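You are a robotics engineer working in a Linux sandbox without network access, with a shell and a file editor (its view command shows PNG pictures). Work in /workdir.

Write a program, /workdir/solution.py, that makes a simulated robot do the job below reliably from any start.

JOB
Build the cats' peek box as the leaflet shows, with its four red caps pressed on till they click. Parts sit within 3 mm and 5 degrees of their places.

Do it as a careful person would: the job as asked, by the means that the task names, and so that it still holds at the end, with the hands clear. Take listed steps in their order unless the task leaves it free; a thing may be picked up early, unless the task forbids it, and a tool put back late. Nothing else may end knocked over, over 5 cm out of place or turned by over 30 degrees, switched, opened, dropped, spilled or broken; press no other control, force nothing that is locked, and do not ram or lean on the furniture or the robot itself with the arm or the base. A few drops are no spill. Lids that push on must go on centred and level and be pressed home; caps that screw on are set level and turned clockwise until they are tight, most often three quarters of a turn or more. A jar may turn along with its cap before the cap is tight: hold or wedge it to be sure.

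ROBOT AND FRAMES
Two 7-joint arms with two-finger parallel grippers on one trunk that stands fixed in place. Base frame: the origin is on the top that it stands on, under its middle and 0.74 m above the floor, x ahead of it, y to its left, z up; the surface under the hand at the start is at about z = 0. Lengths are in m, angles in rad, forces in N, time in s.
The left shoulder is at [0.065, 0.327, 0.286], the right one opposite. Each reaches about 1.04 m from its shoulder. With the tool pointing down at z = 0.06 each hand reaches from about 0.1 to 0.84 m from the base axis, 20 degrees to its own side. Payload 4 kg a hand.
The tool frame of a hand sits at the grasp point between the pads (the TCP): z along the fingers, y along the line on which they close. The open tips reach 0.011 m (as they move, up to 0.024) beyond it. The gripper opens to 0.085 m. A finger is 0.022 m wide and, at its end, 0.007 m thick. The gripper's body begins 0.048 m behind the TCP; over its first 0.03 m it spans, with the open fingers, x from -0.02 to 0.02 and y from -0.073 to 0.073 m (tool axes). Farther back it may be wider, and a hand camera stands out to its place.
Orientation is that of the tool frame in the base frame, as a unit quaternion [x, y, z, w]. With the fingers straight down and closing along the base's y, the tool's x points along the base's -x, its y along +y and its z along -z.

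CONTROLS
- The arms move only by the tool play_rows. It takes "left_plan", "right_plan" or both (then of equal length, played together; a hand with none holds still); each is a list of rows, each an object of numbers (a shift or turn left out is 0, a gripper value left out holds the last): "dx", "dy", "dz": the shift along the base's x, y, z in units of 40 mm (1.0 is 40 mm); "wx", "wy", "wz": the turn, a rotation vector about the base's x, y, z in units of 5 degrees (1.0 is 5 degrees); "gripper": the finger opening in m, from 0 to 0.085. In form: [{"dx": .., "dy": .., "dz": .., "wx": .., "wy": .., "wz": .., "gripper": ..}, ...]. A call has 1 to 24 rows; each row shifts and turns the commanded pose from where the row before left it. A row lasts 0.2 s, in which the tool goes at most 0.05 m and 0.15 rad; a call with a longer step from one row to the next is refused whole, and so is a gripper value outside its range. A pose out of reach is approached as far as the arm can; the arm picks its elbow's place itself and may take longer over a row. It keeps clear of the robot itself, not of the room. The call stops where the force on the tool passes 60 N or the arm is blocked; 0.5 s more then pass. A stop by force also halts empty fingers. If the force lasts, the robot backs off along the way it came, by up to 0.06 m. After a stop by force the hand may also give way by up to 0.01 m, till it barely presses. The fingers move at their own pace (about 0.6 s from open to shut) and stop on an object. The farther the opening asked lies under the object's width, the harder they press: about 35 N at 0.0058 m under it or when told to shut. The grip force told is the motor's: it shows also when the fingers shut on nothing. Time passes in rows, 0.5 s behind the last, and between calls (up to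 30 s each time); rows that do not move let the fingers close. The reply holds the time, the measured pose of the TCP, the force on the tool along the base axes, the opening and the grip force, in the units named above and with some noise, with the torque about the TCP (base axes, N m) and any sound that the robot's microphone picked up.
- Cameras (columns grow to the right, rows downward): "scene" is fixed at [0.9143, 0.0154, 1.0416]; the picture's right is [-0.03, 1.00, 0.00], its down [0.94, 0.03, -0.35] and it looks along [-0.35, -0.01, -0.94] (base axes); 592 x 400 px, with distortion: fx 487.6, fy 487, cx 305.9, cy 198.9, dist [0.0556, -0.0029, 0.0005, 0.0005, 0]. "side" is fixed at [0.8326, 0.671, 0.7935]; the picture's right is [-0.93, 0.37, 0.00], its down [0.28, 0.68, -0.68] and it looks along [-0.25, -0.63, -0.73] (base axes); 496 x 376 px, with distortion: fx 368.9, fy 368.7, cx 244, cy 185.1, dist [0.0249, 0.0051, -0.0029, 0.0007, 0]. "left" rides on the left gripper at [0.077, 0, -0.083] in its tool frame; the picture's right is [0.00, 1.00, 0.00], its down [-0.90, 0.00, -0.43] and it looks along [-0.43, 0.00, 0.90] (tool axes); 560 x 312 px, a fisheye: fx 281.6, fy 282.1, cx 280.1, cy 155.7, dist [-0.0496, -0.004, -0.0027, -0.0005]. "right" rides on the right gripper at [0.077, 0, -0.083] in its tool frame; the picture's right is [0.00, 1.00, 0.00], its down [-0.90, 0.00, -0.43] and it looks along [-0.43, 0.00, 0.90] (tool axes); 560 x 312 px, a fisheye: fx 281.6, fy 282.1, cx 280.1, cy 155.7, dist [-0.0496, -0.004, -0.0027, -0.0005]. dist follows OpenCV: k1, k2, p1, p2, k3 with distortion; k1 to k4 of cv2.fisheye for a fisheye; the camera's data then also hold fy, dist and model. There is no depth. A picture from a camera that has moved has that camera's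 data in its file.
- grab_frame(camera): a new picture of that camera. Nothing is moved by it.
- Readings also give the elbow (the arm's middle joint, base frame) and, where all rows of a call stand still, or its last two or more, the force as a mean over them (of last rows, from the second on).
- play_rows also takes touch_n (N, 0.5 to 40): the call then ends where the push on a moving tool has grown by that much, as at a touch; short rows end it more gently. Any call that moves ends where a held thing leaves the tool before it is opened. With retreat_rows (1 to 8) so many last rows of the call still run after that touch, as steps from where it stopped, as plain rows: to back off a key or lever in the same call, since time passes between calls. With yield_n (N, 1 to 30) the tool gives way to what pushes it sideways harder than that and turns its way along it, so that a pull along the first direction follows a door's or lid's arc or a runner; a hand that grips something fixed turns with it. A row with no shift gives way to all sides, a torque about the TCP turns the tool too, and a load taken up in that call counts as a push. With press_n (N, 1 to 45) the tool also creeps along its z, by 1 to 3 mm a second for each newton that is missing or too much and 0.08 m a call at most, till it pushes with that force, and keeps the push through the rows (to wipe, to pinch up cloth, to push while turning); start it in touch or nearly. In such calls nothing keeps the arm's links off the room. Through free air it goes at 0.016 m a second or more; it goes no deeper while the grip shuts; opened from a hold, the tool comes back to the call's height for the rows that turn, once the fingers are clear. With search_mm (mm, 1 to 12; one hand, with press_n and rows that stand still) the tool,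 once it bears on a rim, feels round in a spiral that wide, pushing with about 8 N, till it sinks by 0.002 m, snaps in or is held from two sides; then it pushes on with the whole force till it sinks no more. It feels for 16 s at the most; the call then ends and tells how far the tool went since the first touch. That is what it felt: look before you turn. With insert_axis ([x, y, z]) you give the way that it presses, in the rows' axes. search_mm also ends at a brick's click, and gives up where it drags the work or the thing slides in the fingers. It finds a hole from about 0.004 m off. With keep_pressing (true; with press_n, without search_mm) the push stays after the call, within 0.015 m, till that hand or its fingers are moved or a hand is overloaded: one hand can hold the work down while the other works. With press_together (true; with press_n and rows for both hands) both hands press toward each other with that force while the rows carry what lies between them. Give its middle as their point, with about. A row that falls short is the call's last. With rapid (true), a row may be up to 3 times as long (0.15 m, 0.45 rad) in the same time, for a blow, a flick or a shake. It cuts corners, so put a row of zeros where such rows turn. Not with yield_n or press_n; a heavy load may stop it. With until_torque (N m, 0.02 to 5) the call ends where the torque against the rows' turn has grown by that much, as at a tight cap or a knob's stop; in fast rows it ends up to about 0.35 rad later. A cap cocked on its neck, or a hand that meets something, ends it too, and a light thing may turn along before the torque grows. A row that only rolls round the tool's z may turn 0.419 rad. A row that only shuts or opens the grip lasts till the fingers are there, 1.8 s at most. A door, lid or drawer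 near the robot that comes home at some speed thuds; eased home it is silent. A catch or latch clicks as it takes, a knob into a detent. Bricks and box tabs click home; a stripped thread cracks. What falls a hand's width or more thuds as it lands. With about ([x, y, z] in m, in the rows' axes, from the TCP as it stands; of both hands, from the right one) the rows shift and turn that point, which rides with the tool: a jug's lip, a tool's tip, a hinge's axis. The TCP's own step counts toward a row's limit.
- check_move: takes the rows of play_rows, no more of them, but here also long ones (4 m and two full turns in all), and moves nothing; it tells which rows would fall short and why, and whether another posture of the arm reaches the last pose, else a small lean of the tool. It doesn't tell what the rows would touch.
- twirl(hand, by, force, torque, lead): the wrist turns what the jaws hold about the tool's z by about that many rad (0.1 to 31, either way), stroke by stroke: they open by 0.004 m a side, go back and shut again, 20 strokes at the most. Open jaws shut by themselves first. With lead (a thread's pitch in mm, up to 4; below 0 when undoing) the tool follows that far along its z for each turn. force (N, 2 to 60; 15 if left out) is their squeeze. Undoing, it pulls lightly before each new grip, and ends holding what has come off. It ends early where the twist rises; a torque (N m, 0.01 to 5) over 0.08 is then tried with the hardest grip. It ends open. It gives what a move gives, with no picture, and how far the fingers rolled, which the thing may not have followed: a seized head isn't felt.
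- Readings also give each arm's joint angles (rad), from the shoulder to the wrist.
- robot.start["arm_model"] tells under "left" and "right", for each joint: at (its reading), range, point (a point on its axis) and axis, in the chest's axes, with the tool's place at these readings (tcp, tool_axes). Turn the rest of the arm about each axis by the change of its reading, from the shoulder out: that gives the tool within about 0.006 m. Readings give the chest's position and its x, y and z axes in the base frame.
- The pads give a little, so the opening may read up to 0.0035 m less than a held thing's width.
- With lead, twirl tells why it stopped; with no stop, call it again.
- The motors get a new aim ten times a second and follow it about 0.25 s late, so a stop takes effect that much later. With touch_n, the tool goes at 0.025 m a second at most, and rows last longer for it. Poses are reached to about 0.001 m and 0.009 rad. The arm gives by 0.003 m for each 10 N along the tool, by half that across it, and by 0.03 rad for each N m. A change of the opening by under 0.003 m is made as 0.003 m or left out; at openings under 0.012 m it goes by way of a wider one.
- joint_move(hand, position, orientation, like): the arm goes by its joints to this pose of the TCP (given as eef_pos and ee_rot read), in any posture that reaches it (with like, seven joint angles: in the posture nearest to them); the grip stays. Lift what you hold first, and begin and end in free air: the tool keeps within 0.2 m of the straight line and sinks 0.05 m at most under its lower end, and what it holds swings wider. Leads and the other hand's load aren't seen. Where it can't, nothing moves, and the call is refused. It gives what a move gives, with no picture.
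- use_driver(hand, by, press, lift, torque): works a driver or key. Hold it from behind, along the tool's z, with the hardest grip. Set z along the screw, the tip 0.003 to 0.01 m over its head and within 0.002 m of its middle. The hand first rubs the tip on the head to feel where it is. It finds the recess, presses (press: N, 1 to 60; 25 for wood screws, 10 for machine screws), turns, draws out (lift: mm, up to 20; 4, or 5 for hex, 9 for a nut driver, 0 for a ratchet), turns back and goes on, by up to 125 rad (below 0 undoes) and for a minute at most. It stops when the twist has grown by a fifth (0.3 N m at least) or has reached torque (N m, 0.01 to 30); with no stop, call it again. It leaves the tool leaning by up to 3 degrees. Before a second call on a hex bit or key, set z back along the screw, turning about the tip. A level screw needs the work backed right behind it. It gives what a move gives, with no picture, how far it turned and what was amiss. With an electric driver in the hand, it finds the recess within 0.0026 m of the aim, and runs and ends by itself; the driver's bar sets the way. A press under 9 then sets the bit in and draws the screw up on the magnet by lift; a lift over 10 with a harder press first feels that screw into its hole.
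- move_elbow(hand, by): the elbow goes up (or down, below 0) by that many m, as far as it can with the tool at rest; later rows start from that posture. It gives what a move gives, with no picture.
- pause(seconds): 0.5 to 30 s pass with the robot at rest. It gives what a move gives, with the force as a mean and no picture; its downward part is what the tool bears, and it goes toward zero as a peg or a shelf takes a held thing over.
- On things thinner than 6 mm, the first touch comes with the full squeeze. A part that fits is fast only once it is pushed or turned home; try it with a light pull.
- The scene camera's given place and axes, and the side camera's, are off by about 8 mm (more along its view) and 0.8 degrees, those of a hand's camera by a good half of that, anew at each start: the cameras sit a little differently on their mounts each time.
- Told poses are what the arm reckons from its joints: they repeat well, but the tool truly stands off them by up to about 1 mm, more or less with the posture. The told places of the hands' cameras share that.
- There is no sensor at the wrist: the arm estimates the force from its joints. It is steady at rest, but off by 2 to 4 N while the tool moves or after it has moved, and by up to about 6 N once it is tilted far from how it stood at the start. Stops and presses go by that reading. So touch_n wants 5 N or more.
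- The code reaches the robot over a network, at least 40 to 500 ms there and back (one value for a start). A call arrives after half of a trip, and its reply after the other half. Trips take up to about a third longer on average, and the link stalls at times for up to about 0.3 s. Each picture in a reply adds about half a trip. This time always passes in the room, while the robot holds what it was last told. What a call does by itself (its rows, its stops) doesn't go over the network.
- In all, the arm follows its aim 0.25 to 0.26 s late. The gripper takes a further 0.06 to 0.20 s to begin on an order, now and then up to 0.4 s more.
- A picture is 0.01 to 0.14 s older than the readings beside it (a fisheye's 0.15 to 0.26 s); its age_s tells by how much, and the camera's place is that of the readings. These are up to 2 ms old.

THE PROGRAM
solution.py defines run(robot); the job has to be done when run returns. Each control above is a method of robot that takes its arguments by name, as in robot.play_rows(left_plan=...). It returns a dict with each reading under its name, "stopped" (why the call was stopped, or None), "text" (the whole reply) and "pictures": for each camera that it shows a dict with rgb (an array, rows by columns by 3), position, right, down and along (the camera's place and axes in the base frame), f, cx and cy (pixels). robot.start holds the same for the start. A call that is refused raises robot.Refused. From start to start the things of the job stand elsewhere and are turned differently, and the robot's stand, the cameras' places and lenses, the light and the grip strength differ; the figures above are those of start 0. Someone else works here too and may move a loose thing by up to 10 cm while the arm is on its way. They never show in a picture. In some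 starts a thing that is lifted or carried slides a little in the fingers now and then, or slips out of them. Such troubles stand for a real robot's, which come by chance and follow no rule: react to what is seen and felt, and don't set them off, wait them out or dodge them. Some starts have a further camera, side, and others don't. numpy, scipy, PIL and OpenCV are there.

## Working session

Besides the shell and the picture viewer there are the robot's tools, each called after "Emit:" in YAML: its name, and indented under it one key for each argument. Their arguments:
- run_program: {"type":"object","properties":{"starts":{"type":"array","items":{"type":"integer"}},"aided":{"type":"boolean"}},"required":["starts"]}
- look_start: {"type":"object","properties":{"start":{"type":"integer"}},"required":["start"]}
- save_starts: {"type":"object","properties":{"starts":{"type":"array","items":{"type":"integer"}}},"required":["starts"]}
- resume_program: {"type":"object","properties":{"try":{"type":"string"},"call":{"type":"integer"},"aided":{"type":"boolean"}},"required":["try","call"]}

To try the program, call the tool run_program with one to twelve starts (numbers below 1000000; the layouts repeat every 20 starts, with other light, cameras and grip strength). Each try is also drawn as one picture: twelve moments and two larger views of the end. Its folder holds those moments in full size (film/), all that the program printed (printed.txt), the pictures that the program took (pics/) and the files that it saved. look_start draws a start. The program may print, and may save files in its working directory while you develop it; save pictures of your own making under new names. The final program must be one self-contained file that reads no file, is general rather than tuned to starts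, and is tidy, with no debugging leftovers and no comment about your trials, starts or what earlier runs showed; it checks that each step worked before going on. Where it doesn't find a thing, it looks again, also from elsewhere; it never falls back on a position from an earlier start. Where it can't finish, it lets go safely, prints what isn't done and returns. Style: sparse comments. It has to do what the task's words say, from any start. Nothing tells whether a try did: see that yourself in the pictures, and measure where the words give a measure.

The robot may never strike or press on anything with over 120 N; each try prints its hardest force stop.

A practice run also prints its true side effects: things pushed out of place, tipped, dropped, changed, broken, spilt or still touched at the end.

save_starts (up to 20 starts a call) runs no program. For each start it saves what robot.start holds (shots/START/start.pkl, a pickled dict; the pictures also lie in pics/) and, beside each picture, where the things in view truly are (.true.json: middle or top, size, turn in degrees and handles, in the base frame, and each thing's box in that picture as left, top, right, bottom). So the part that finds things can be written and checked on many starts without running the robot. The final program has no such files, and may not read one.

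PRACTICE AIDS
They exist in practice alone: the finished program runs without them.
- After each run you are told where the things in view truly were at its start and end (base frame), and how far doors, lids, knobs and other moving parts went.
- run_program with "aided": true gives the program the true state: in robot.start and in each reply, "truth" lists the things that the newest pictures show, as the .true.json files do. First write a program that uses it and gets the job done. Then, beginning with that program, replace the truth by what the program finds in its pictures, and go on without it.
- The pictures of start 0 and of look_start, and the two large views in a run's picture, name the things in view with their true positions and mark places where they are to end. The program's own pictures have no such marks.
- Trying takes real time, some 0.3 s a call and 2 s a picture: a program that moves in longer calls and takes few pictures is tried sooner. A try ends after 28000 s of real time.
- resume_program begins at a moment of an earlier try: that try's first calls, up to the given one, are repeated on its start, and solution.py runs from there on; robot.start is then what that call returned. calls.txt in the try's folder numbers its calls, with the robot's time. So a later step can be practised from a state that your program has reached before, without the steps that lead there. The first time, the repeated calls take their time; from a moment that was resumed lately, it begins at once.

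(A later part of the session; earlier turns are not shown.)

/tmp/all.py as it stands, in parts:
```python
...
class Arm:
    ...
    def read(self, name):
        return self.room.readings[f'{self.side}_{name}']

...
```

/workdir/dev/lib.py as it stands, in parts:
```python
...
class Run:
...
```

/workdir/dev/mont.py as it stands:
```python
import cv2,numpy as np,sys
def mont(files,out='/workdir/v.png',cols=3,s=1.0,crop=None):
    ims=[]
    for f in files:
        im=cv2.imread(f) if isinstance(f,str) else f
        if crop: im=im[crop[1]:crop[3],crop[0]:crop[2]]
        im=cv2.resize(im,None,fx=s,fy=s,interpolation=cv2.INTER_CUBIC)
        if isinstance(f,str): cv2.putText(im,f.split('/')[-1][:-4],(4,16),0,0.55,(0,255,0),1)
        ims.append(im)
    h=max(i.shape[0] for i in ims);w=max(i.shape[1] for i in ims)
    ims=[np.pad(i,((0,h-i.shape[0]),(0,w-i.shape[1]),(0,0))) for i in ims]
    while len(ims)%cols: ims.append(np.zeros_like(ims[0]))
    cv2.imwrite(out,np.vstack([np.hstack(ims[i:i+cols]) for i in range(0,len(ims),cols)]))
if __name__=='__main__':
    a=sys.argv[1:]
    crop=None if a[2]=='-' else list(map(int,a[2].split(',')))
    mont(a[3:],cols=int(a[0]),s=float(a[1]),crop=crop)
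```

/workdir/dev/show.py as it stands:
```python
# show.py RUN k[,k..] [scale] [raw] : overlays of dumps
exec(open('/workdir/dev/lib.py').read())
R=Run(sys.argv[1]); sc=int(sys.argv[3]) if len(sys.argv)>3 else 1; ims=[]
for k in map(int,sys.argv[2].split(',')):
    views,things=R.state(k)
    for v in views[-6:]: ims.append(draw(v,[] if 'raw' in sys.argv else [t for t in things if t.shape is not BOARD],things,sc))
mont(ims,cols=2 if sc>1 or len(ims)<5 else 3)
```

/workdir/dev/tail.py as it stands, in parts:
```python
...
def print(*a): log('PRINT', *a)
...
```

View /workdir/v.png

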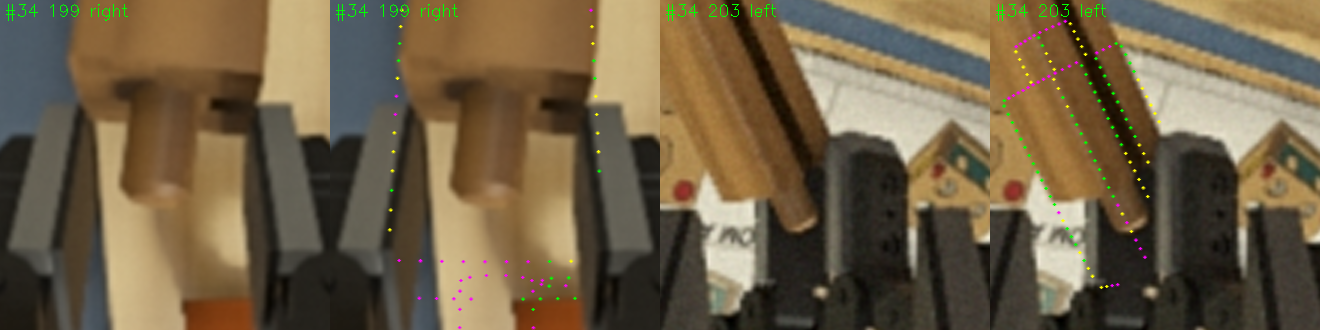

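```bash
cd /workdir && awk -F'[][ ]' '$2>=100 && $2<=270' runs/022_start295/log.txt | grep -v "check " | cut -c1-200 | head -100
```

```text
[103 246] gauge [0.76 0.67 0.84] inhand [-0.3  0.4 -0.7  0.  -0.1  0.1] floor [-0.2  0.3  0.4  0. ] obs [-0.5  0.5 -0. ] err [-0.2  0.7 22.  -0.4  0.   0.3] #14
[104 248]       lower 13.0 [0. 0.] [-0.1 -0.7 13.6  0.  -0.2 -0.2] [-1.2, 0.9, -0.9]
[106 248] gauge [0.76 0.66 0.87] inhand [-0.5  0.5 -0.9 -0.1 -0.1  0.2] floor [ 0.2 -0.2 -0.2 -0. ] obs [-0.3  0.4 -0.2] err [-0.4 -0.3 14.   0.1  0.1 -0.2] #15
[107 251]       lower 10.0 [0. 0.] [-0.1  0.1  9.7  0.1  0.1 -0.2] [-0.6, -0.5, 1.1]
[108 253]       lower 6.5 [0. 0.] [-0.1 -0.4  6.1  0.1  0.1  0.3] [-1.3, 1.6, 0.3]
[109 255]       lower -1.0 [0. 0.] [ 0.2  0.5  0.5 -0.1 -0.2  0.1] [-2.1, 1.8, 2.0]
[111 255] gauge [0.76 0.69 0.81] inhand [-0.4  0.6 -1.1 -0.2 -0.1  0.2] floor [ 0.3  0.1 -0.   0. ] obs [-0.8  0.8  0.2] err [-0.2  0.3  0.7 -0.1 -0.3 -0. ] #16
[111 255] THREAD long divider 4 tries 1
[117 269] register 0.81 [-0.5  0.  -0.  -0. ]
[117 269] sits long divider True [-0.2  0.4  0.5 -0.2 -0.2 -0. ] misfit 1.1 [  0.74 299.7 ] lead 1 true[ 0.   0.  -0.6] yaw-90.0 tilt0 #17
[117 269] == add short divider #18
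[124 283] inspect short divider True +2 0.79 21 [554 256  10] z[ 0. -0.  1.] yaw90 true[ 0.6 -0.7  0.1] yaw90.0 tilt0 #19
[124 283] PLAN short divider 0.05 [554 256  10] z[ 0. -0.  1.] yaw90 seat [ 0.  0. 12.] left [-30   0  67] z[ 0.  0. -1.] yaw180 lean 0 0 cpu 0.4 #20
[129 292] take left err [ 0.23 -0.16  0.03  0.    0.38 -0.11] true[ 0.3 -1.5 -0.1] yaw90.0 tilt0
[130 294]    width 0.0048 28.6 [-0.3, 0.7, 0.4]
[138 312] gauge [0.66 0.69 0.51] inhand [ 0.1  0.1 -0.4  0.4 -0.2  0. ] floor [-0.1 -0.1  0.2 -0. ] obs [-0.6  0.1 -0.6] err [ 0.3  0.3 79.3  0.3  0.3 -0.2] #21
[139 315]       lower 70.0 [0. 0.] [ 0.6 -0.7 70.  -0.3 -0.   0.3] [-0.4, 0.1, 2.0]
[141 315] gauge [0.73 0.72 0.52] inhand [ 0.1  0.2 -0.7  0.4 -0.2  0.1] floor [ 0.1 -0.1  0.1  0. ] obs [-1.   0.2 -0.8] err [ 0.5 -0.7 70.2 -0.3 -0.   0.2] #22
[142 318]       lower 67.0 [0. 0.] [-0.5  0.4 67.2  0.3 -0.1  0.2] [-0.1, 1.8, 0.6]
[143 320]       lower 63.5 [0. 0.] [ 0.3 -0.  63.1  0.3 -0.1 -0.2] [0.0, 0.5, 0.4]
[144 322]       lower 54.0 [0. 0.] [-0.1  0.1 54.6 -0.2  0.4 -0.2] [-0.5, 0.0, 1.4]
[146 322] gauge [0.61 0.74 0.51] inhand [ 0.3  0.3 -0.9  0.3 -0.2  0.2] floor [-0.   0.1 -0.  -0. ] obs [-1.   0.4 -1.1] err [ 0.2 -0.  54.7 -0.4  0.5 -0.3] #23
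[146 322] THREAD short divider 61 tries 1
[147 326]       lower 36.5 [0. 0.] [-0.1  0.3 36.1  0.  -0.1  0.1] [0.2, 1.4, -0.2]
[148 327]       lower 33.0 [0. 0.] [ 0.3 -0.2 33.4  0.  -0.1  0.1] [0.2, 1.8, -0.5]
[149 329]     play_rows stopped in row 4 (left hand): touch
[149 329]       lower 23.5 [0. 0.] [ 0.7 -0.2 30.4  0.  -0.1  0.1] [-0.7, 1.7, -0.1]
[151 329] gauge [0.55 0.72 0.48] inhand [ 0.1  0.2 -0.9  0.3 -0.3  0.1] floor [ 0.2 -0.2 -0.3 -0. ] obs [-0.8 -0.2 -0.9] err [ 0.4  0.  30.8  0.   0.1  0.2] #24
[151 329]       lift [30.6 30.9]
[154 331] gauge [0.54 0.7  0.49] inhand [ 0.2  0.3 -1.1  0.2 -0.4  0.2] floor [-0.1 -0.1  0.1  0. ] obs [-0.9 -0.  -1. ] err [ 0.4 -0.  37.   0.   0.1  0.1] #25
[155 334]       lower 33.0 [0. 0.] [-0.7 -0.1 33.1  0.   0.1  0.1] [0.3, 0.2, -0.3]
[156 336]     play_rows stopped in row 5 (left hand): touch
[156 336]       lower 23.5 [0. 0.] [-0.5 -0.1 29.3  0.   0.1  0.1] [0.1, 0.5, 0.2]
[158 336] gauge [0.58 0.7  0.48] inhand [-1.4  0.1 -2.6  0.4 -2.1  0.2] floor [-0.  -0.  -0.1  0. ] obs [-0.5 -0.1 -1.1] err [-2.   0.1 30.9  0.2  1.9  0.1] #26
[158 336]       lift [28.77 33.12]
[161 339] gauge [0.58 0.71 0.49] inhand [-1.3  0.2 -1.9  0.3 -2.   0.2] floor [ 0.1  0.  -0.2  0. ] obs [-0.8  0.1 -1.1] err [-1.9 -0.3 39.1  0.1  1.9  0.1] #27
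[162 341]       lower 36.5 [-0.5  0.6] [ 0.3  0.  36.6 -0.3 -0.1 -0.1] [-0.5, 1.4, 0.9]
[163 343]       lower 33.0 [-0.5  0.6] [ 1.4 -1.  32.7 -0.3 -0.1 -0.1] [-0.5, 0.9, 1.6]
[164 345]     play_rows stopped in row 5 (left hand): touch
[164 345]       lower 23.5 [-0.5  0.6] [ 0.8 -0.9 30.3  0.2  0.  -0.3] [0.1, 1.7, 0.5]
[166 345] gauge [0.72 0.68 0.47] inhand [-1.6  0.1 -2.8  0.3 -2.4  0.2] floor [0.2 0.3 0.3 0. ] obs [-0.6 -0.6 -0.6] err [ 0.3 -1.  30.9  0.2  0.4 -0.3] #28
[166 345]       lift [30.5 31.4]
[169 348] gauge [0.73 0.69 0.49] inhand [-1.9  0.1 -2.4  0.3 -2.7  0.2] floor [-0.1 -0.1 -0.3 -0. ] obs [-0.5 -0.3 -0.7] err [ 0.2 -1.  37.   0.3  0.7 -0.2] #29
[170 351]       lower 33.0 [ 0.  -0.6] [ 0.1  0.2 33.4 -0.2  0.   0.2] [0.4, -0.2, 0.5]
[171 352]     play_rows stopped in row 4 (left hand): touch
[171 352]       lower 23.5 [ 0.  -0.6] [ 0.2  0.2 30.3 -0.1  0.   0.2] [0.4, 0.2, 1.9]
[173 352] gauge [0.68 0.7  0.49] inhand [-2.2  0.1 -3.   0.3 -3.   0.2] floor [ 0.2 -0.2  0.4  0. ] obs [-0.7 -0.6 -0.9] err [-0.3  0.5 30.5 -0.2  0.2  0.2] #30
[173 352]       lift [30.23 30.7 ]
[176 355] gauge [0.71 0.69 0.5 ] inhand [-2.4  0.1 -2.8  0.2 -3.2  0.2] floor [-0.3  0.1  0.   0. ] obs [-0.5 -0.2 -0.9] err [-0.5  0.7 36.6 -0.   0.3  0.2] #31
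[177 358]       lower 33.0 [0.7 0. ] [-1.1 -0.3 33.1 -0.   0.4  0.2] [0.4, 0.5, -0.2]
[178 360]     play_rows stopped in row 4 (left hand): touch
[178 360]       lower 23.5 [0.7 0. ] [-0.6  0.2 30.2  0.2  0.1 -0.1] [-0.9, -0.8, 1.7]
[180 360] gauge [0.63 0.72 0.49] inhand [-2.4  0.2 -2.9  0.2 -3.3  0.2] floor [ 0.1 -0.1 -0.1 -0. ] obs [-0.7 -0.4 -1.1] err [-0.7  0.3 30.4  0.   0.2 -0.2] #32
[180 360]       lift [30.2  30.69]
[183 362] gauge [0.69 0.71 0.49] inhand [-2.9  0.2 -2.5  0.2 -3.4  0.1] floor [-0.3  0.1 -0.2  0. ] obs [-0.6 -0.3 -1. ] err [-0.4  0.6 36.3  0.1  0.2 -0.1] #33
[183 362] THREAD short divider 30 tries 6
[183 362] PRINT Setback: the short divider does not go in
[183 362]       lift [36.1  36.53]
[184 366] == review  #34
[190 375] PRINT Setback: there is no view of the table
[190 375] == set_down  #35
[193 382]     play_rows stopped in row 7 (left hand): touch
[195 385] == review  #36
[211 415] register 0.58 [ 0.4  0.4  0.1 -0.1]
[211 415] sits long divider False [-2.8 -0.4  0.9 -0.4  2.9  0. ] misfit 3.3 [  0.21 652.02] lead -1 true[-6.9  0.  -0.6] yaw-90.0 tilt15 #37
[211 415] == add long divider #38
[225 446] cand long divider [((0.64), [442, -18, 52]), ((0.64), [442, -18, 52])] #39
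[225 446] inspect long divider True +3 0.64 15 [451 -18  23] z[-0.27 -0.    0.96] yaw90 true[ 0.5 -0.6 -0.2] yaw-90.0 tilt15 #40
[225 446] PLAN long divider 0.06 [451 -18  23] z[-0.27 -0.    0.96] yaw90 seat [ 0.  0. 12.] right [20  0 67] z[ 0.  0. -1.] yaw-0 lean 16 0 cpu 0.5 #41
[234 470] take right err [-0.38  0.1  -0.08  0.22 -0.01 -0.07] true[ 0.2 -1.  -0.4] yaw-90.0 tilt15
[235 471]    width 0.0048 28.6 [0.4, 0.1, 0.6]
[243 483] gauge [0.64 0.64 0.85] inhand [-0.5  0.2  0.8  0.2 -0.1  0. ] floor [ 0.5 -0.2 -0.4 -0. ] obs [0.  0.5 1.2] err [-1.3  0.4 22.2  0.4  0.4  0.1] #42
[244 486]       lower 13.0 [0. 0.] [ 0.5  0.1 12.6 -0.3  0.   0.1] [-0.2, 0.7, -1.8]
[246 486] gauge [0.68 0.66 0.85] inhand [-0.6  0.3  0.5  0.2  0.  -0. ] floor [-0.2 -0.2 -0.  -0. ] obs [-0.1  0.4  0.9] err [ 0.9  0.2 13.  -0.2  0.   0.2] #43
[247 489]       lower 10.0 [0. 0.] [ 0.2 -0.4  9.5 -0.   0.  -0.3] [2.1, 1.2, -0.6]
[248 490]       lower 6.5 [0. 0.] [-0.6  0.   7.  -0.   0.   0.2] [2.1, 1.5, -2.4]
[249 492]       lower -1.0 [0. 0.] [ 0.7  0.4  0.3  0.  -0.   0.2] [2.4, -0.2, 2.0]
[251 492] gauge [0.7  0.61 0.83] inhand [-0.6  0.4  1.   0.2  0.1 -0. ] floor [-0.1  0.2 -0.3  0. ] obs [0.1 0.1 0.9] err [ 0.8  0.2  0.1  0.  -0.   0.1] #44
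[251 492] THREAD long divider 4 tries 1
[257 508] register 0.83 [-0.5  0.2  0.1 -0. ]
[257 508] sits long divider True [-1.   0.4  0.4 -0.2  1.   0.1] misfit 1.3 [  0.71 300.93] lead 0 true[ 0.3 -1.1  0. ] yaw-90.0 tilt0 #45
[257 508] == add short divider #46
[267 530] inspect short divider True +2 0.8 24 [445 134  11] z[0. 0. 1.] yaw-180 true[ 0.4 -1.3 -0. ] yaw-180.0 tilt0 #47
[267 530] PLAN short divider 0.05 [445 134  11] z[0. 0. 1.] yaw-180 seat [ 0.  0. 12.] right [-30   0  67] z[ 0.  0. -1.] yaw180 lean 0 0 cpu 0.3 #48
```

```bash
cd /workdir && awk -F'[][ ]' '$2>=125 && $2<=400' runs/022_start298/log.txt | grep -v "check \|lower\|register" | cut -c1-200 | head -70; python3 dev/show.py 022_start298 25,37 1
```

```text
[128 280] take left err [ 0.21  0.09  0.31  0.05  0.29 -0.16] true[ 0.1 -0.8 -0.1] yaw90.0 tilt0
[129 281]    width 0.0048 30.5 [1.7, 1.3, 1.3]
[132 284]     play_rows stopped in row 4 (left hand): the held thing left the tool
[132 284] PRINT Setback: lost a short divider
[132 284] == review  #21
[146 310] sits long divider True [ 0.1  0.  -0.  -0.1 -0.1  0. ] misfit 0.2 [  0.76 617.13] lead 6 true[-0.3 -0.2 -0.7] yaw-90.0 tilt0 #22
[146 310] == hunt short divider #23
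[158 330] cand short divider [((0.83), [583, 244, 43])] #24
[158 330] inspect short divider True +0 0.83 39 [608 244  26] z[-0.84 -0.    0.55] yaw90 true[-0.6  0.1  0.2] yaw90.0 tilt57 #25
[158 330] == add short divider #26
[167 356] inspect short divider True +2 0.8 28 [608 244  26] z[-0.84  0.    0.54] yaw90 true[-0.2  0.3  0.3] yaw90.0 tilt57 #27
[167 356] PLAN short divider NO SEAT inf [608 244  26] z[-0.84  0.    0.54] yaw90 true[-0.2  0.3  0.3] yaw90.0 tilt57 #28
[167 356] SHOVE left [541 171  52] z[ 0.  0. -1.] yaw-70 [37.59 13.68  0.  ] cpu 0.4
[172 365]     play_rows stopped in row 4 (left hand): touch
[174 368] PRINT Setback: the short divider had to be pushed clear
[174 368] == review  #29
[188 394] sits long divider True [-0.  -0.1 -0.  -0.1 -0.   0. ] misfit 0.2 [  0.76 624.85] lead 5 true[ 0.   0.1 -0.7] yaw-90.0 tilt0 #30
[188 394] == add short divider #31
[197 413] inspect short divider True +2 0.83 33 [608 244  26] z[-0.84  0.    0.55] yaw90 true[-0.2 -0.2 -0.7] yaw90.0 tilt56 #32
[197 413] PLAN short divider NO SEAT inf [608 244  26] z[-0.84  0.    0.55] yaw90 true[-0.2 -0.2 -0.7] yaw90.0 tilt56 #33
[197 413] SHOVE left [584 162  54] z[ 0.  0. -1.] yaw-120 [40.   69.28  0.  ] cpu 0.4
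[204 429] PRINT Setback: the short divider had to be pushed clear
[204 429] == review  #34
[217 452] sits long divider True [-0.1 -0.2 -0.  -0.1  0.   0. ] misfit 0.3 [  0.77 652.5 ] lead 0 true[-0.   0.2 -0.6] yaw-90.0 tilt0 #35
[217 452] == add short divider #36
[227 471] cand short divider [] #37
[227 471] inspect short divider False +3 0.08 4 [645 309  26] z[-0.84  0.    0.55] yaw90 true[-37.8 -42.4   0.3] yaw90.0 tilt56 #38
[227 471] PRINT Setback: lost a short divider
[227 471] == review  #39
[242 503] sits long divider True [ 0.1 -0.  -0.1 -0.1 -0.2  0. ] misfit 0.3 [  0.74 641.36] lead 7 true[-0.1 -0.1 -0.6] yaw-90.0 tilt0 #40
[242 503] == hunt short divider #41
[257 536] cand short divider [] #42
[272 570] cand short divider [((0.84), [582, 267, 43])] #43
[272 570] inspect short divider True +0 0.84 42 [608 267  26] z[-0.83 -0.    0.55] yaw90 true[-0.3  0.2  0.2] yaw90.0 tilt56 #44
[272 570] == add short divider #45
[278 586] inspect short divider True +2 0.83 31 [608 267  26] z[-0.83 -0.    0.55] yaw90 true[-0.2  0.4  0.2] yaw90.0 tilt56 #46
[278 586] PLAN short divider NO SEAT inf [608 267  26] z[-0.83 -0.    0.55] yaw90 true[-0.2  0.4  0.2] yaw90.0 tilt56 #47
[278 586] SHOVE left [575 349  54] z[ 0.  0. -1.] yaw50 [ 61.28 -51.42   0.  ] cpu 0.4
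[286 605] PRINT Setback: the short divider had to be pushed clear
[286 605] == review  #48
[300 628] sits long divider True [ 0.2 -0.2 -0.  -0.2 -0.2  0.1] misfit 0.5 [  0.72 648.04] lead 7 true[-0.3 -0.1 -0.7] yaw-90.0 tilt0 #49
[300 628] == add short divider #50
[310 646] cand short divider [] #51
[310 646] inspect short divider False +3 0.07 4 [666 218  26] z[-0.83 -0.    0.55] yaw90 true[-58.4  31.2  -0.8] yaw90.0 tilt56 #52
[310 646] PRINT Setback: lost a short divider
[310 646] == review  #53
[324 672] sits long divider True [ 0.1 -0.1 -0.  -0.1 -0.1  0. ] misfit 0.3 [  0.73 648.8 ] lead 5 true[-0.3 -0.1 -0.6] yaw-90.0 tilt0 #54
[324 672] == hunt short divider #55
[339 702] cand short divider [((0.83), [582, 249, 43])] #56
[339 702] inspect short divider True +0 0.83 43 [608 249  26] z[-0.83  0.    0.55] yaw90 true[-0.4 -0.1 -0.5] yaw90.0 tilt56 #57
[339 702] == add short divider #58
[345 718] inspect short divider True +2 0.84 32 [608 249  26] z[-0.83 -0.    0.55] yaw90 true[-0.5  0.2 -0.7] yaw90.0 tilt56 #59
[345 718] PLAN short divider NO SEAT inf [608 249  26] z[-0.83 -0.    0.55] yaw90 true[-0.5  0.2 -0.7] yaw90.0 tilt56 #60
[345 718] SHOVE left [567 166  54] z[ 0.  0. -1.] yaw-20 [27.36 75.18  0.  ] cpu 0.8
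[352 736] PRINT Setback: the short divider had to be pushed clear
[352 736] == review  #61
[366 759] sits long divider True [ 0.2 -0.1 -0.  -0.2 -0.2  0. ] misfit 0.3 [  0.73 647.41] lead 7 true[-0.4 -0.1 -0.7] yaw-90.0 tilt0 #62
[366 759] == add short divider #63
[376 778] cand short divider [((0.78), [582, 298, 42])] #64
[376 778] inspect short divider True +3 0.78 42 [608 302  26] z[-0.84 -0.13  0.52] yaw-90 true[-0.3  0.2 -0.5] yaw91.0 tilt58 #65
[376 778] PLAN short divider 1.34 [608 302  26] z[-0.84 -0.13  0.52] yaw-90 seat [ 0.  0. 12.] left [-57   0  65] z[ 0.5   0.   -0.87] yaw180 lean 56 30 cpu 0.2 #66
[381 791] take left err [-0.02 -0.02 -0.58 -0.16 -0.1  -0.07] true[-0.   0.9 -0.7] yaw91.0 tilt58
[382 792]    width 0.0048 30.9 [3.3, 3.7, 1.0]
[390 803] gauge [0.63 0.67 0.81] inhand [ 1.   0.2 -0.1  0.2  0.1  0.3] floor [-0.4  0.3  0.1  0. ] obs [0.3 0.5 0.3] err [-0.4  0.1 78.3 -0.3  0.2 -0.3] #67
[393 806] gauge [0.66 0.69 0.82] inhand [ 0.3  0.4 -0.2 -0.1 -0.   0.2] floor [ 0.3  0.  -0.1 -0. ] obs [ 0.  -0.   0.1] err [ 0.7 -0.9 70.7  0.  -0.3 -0.1] #68
[398 812] gauge [0.7  0.78 0.82] inhand [ 0.2  0.3 -0.  -0.1 -0.1  0.2] floor [ 0.2 -0.2  0.  -0. ] obs [ 0.3 -0.1 -0.1] err [ 0.2 -0.1 54.1  0.1 -0.3 -0.1] #69
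[398 812] THREAD short divider 61 tries 1
```

```bash
cd /workdir && awk -F'[][ ]' '$2>=1135 && $2<=1290' runs/022_start293/log.txt | grep -v "sits .* True\|check \|register" | cut -c1-200 | head -70; python3 - <<'E'
exec(open('/workdir/dev/lib.py').read())
R=Run('022_start293'); last=None
for n in sorted(R.R):
    t=R.R[n][1].get('truth')
    if t and n>1050:
        c=sorted((tuple(x['centre']),x['tilt']) for x in t if 'cap' in x['name'] and x['centre'][2]<0.03)
        if c!=last and len(c): print(n,R.R[n][0],c); last=c
E
```

```text
[1136 2037] gauge [0.58 0.53 0.77] inhand [-0.6  0.3  0.5 -0.2 -0.8  0. ] floor [-0.1 -0.   0.1  0.1] obs [-0.4  1.  -1.5] err [-0.5  0.4  1.8 -0.2  0.3 -0.2] #256
[1136 2037] THREAD cap 9 tries 1
[1142 2045]    press at [-0.3  0.3 44.9] [-0.6, 0.1, 0.4] None
[1143 2048]     play_rows stopped in row 7 (left hand): touch
[1143 2048]    press at [ 0.1 -0.1 21.9] [0.7, 1.8, 1.7] stopped in row 7 (left hand): the force on the tool changed 
[1144 2050]     play_rows heard: snap
[1144 2050]    press at [ 1.5 -0.6 20.3] [-3.3, 3.7, 24.6] None
[1145 2052]    press at [-0.9 -0.  58.3] [0.3, 0.1, -1.4] None
[1146 2054]    press at [-1.1 -0.  58. ] [0.3, 0.1, -1.5] None
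[1146 2054] == add cap #258
[1146 2054] PLAN cap 0.85 [648  50   9] z[ 0. -0.  1.] yaw-165 seat [-97.  67.  80.] left [ 0  0 31] z[ 0.  0. -1.] yaw180 lean 0 0 cpu 0.3 #259
[1149 2059] PRINT Setback: the cap is not where it was
[1149 2059] == review  #260
[1165 2090] == add cap #265
[1175 2112] cand cap [] #266
[1175 2112] inspect cap False +3 0.01 -3 [648  50   9] z[ 0. -0.  1.] yaw-165 true[ -9.1 -92.3   1.6] yaw95.0 tilt0 #267
[1175 2112] PRINT Setback: lost a cap
[1175 2112] == review  #268
[1188 2138] == hunt cap #273
[1202 2166] cand cap [((0.8), [639, -41, 19]), ((0.8), [639, -41, 19])] #274
[1202 2166] inspect cap True +0 0.79 40 [639 -42  10] z[-0. -0.  1.] yaw-66 true[-0.  -0.5  0.9] yaw95.0 tilt0 #275
[1202 2166] == add cap #276
[1209 2184] inspect cap True +2 0.82 29 [639 -41  10] z[ 0. -0.  1.] yaw-66 true[-0.2 -0.6  0.7] yaw95.0 tilt0 #277
[1209 2184] PLAN cap 1.2 [639 -41  10] z[ 0. -0.  1.] yaw-66 seat [-97.  67.  80.] left [ 0  0 31] z[ 0.  0. -1.] yaw30 lean 0 0 cpu 0.3 #278
[1217 2202] take left err [ 0.65 -0.83  0.26  0.38  0.11  0.2 ] true[ 0.  -0.3  0.8] yaw95.0 tilt0
[1218 2203]    width 0.0241 37.9 [-0.2, 0.4, -0.4]
[1221 2210] PRINT Setback: the cap has shifted in the hand
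[1221 2210] == set_down  #279
[1224 2218]     play_rows stopped in row 11 (left hand): touch
[1226 2221] == review  #280
[1241 2250] == add cap #285
[1251 2270] cand cap [((0.82), [622, 235, 19]), ((0.82), [622, 235, 19])] #286
[1251 2270] inspect cap True +3 0.82 37 [622 235  10] z[ 0. -0.  1.] yaw15 true[ 0.  -0.8  0.8] yaw107.0 tilt0 #287
[1251 2270] PLAN cap 0.81 [622 235  10] z[ 0. -0.  1.] yaw15 seat [-97.  67.  80.] left [ 0  0 31] z[ 0.  0. -1.] yaw60 lean 0 0 cpu 0.3 #288
[1257 2286] take left err [ 0.28 -0.69  0.61  0.16  0.12  0.22] true[-0.2 -0.3  0.9] yaw107.0 tilt0
[1258 2288]    width 0.0231 37.6 [0.1, 1.8, 0.9]
[1267 2306] gauge [0.61 0.62 0.8 ] inhand [-0.3  0.1 -0.  -0.4  0.1 -0. ] floor [-0.6  0.3  0.2 -0. ] obs [ 0.1 -0.1 -0.2] err [-0.8  0.4 26.7  0.   0.5 -0. ] #289
[1268 2308]       lower 18.0 [0. 0.] [ 0.2  0.6 18.1 -0.1 -0.3 -0. ] [0.8, 0.4, -0.2]
[1270 2308] gauge [0.65 0.58 0.8 ] inhand [-0.3  0.2  0.1 -0.6  0.1 -0. ] floor [ 0.1 -0.1 -0.  -0. ] obs [-0.  -0.  -0.3] err [-0.1  0.7 18.  -0.1 -0.1 -0. ] #290
[1271 2311]       lower 15.0 [0. 0.] [-0.4 -0.2 15.2  0.3  0.1  0. ] [1.9, 0.5, -0.8]
[1272 2312]       lower 11.5 [0. 0.] [ 0.7  0.2 11.9 -0.2 -0.2 -0. ] [1.6, 0.3, 0.6]
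[1273 2314]       lower 2.0 [0. 0.] [-0.6 -0.4  1.5  0.   0.2 -0. ] [0.9, 0.6, 0.7]
[1275 2314] gauge [0.65 0.57 0.79] inhand [-0.4  0.3  0.3 -0.9 -0.  -0. ] floor [-0.4  0.4  0.3  0. ] obs [ 0.5  0.2 -0. ] err [-0.2 -0.7  1.   0.1  0.6 -0. ] #291
[1275 2314] THREAD cap 9 tries 1
[1281 2322]    press at [-0.4 -0.2 44.7] [-0.4, 2.0, -0.3] None
[1282 2324]     play_rows stopped in row 7 (left hand): touch
[1282 2324]    press at [ 0.4 -0.5 21.1] [0.0, 1.7, 0.5] stopped in row 7 (left hand): the force on the tool changed 
[1283 2327]     play_rows heard: snap
[1283 2327]    press at [ 2.3 -1.  19.6] [-4.9, 4.2, 24.5] None
[1284 2329]    press at [-0.6 -0.5 53.5] [0.2, 2.1, -1.0] None
[1285 2330]    press at [-0.4 -0.5 54.3] [0.1, 2.2, -0.8] None
[1290 2344] PRINT The peek box is built.
[1290 2344] END cpu 359 MB 336
1051 grab_frame [((0.577, -0.126, 0.02), 0), ((0.648, 0.05, 0.02), 0), ((0.658, 0.089, 0.02), 0), ((0.696, 0.078, 0.02), 0)]
1054 play_rows [((0.577, -0.126, 0.02), 1), ((0.648, 0.05, 0.02), 0), ((0.658, 0.089, 0.02), 0), ((0.696, 0.078, 0.02), 0)]
1055 play_rows [((0.648, 0.05, 0.02), 0), ((0.658, 0.089, 0.02), 0), ((0.696, 0.078, 0.02), 0)]
1087 play_rows [((0.648, 0.05, 0.02), 0), ((0.658, 0.089, 0.02), 0)]
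1117 play_rows [((0.642, -0.013, 0.02), 0), ((0.658, 0.089, 0.02), 0)]
1118 grab_frame [((0.64, -0.03, 0.02), 0), ((0.658, 0.089, 0.02), 0)]
1119 play_rows [((0.639, -0.042, 0.02), 0), ((0.658, 0.089, 0.02), 0)]
1122 play_rows [((0.639, -0.042, 0.02), 0)]
1225 play_rows [((0.622, 0.234, 0.02), 0)]
1258 play_rows [((0.623, 0.234, 0.02), 1)]
```

```bash
cd /workdir && cat runs/02[02]_*/log.txt | grep "\] check" | sed -E 's/.*\(row [0-9]+: //; s/short by [0-9. m]+(and [0-9. ]+rad)?//; s/\[.*//; s/[0-9]+//g' | cut -c1-150 | sort | uniq -c | sort -rn | head; cat runs/02[02]_*/log.txt | grep -c " joint_move"; cat runs/02[02]_*/log.txt | grep -c "REFUSED"; python3 - <<'E'
exec(open('/workdir/dev/lib.py').read())
R=Run('022_start293')
for n in range(1217,1225):
    r=R.R[n][1]; print(n,R.R[n][0],r.get('left_grip_width'),r.get('left_grip_force'),[x['centre'] for x in r.get('truth') or [] if 'cap' in x['name'] and x['centre'][0]>0.575], r.get('left_eef_pos'))
E
```

```text
     23 the arm would meet the other arm; ; no clear posture reaches the last pose from here; it does with the tool turned by 
      4 joint  at its end ( is at the shoulder); ; another posture of the arm reaches the last pose)
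      2 the arm would meet the other arm; ; another posture of the arm reaches the last pose)
      1 joint ,  at its end ( is at the shoulder); ; another posture of the arm reaches the last pose)
70
24
1217 play_rows 0.0374 0.0 [[0.639, -0.042, 0.02]] [0.6396, -0.0425, 0.0409]
1218 play_rows 0.0241 37.9 [[0.639, -0.042, 0.02]] [0.6396, -0.0425, 0.0407]
1219 play_rows 0.0227 37.8 [[0.639, -0.042, 0.038]] [0.6394, -0.0421, 0.059]
1220 check_move None None [[0.639, -0.042, 0.038]] None
1221 play_rows 0.0217 29.0 [] [0.5626, 0.18, 0.1475]
1222 check_move None None [] None
1223 play_rows 0.0217 28.7 [[0.625, 0.231, 0.088]] [0.6256, 0.2307, 0.0559]
1224 play_rows 0.0213 28.9 [[0.625, 0.231, 0.065]] [0.6251, 0.2309, 0.0319]
```

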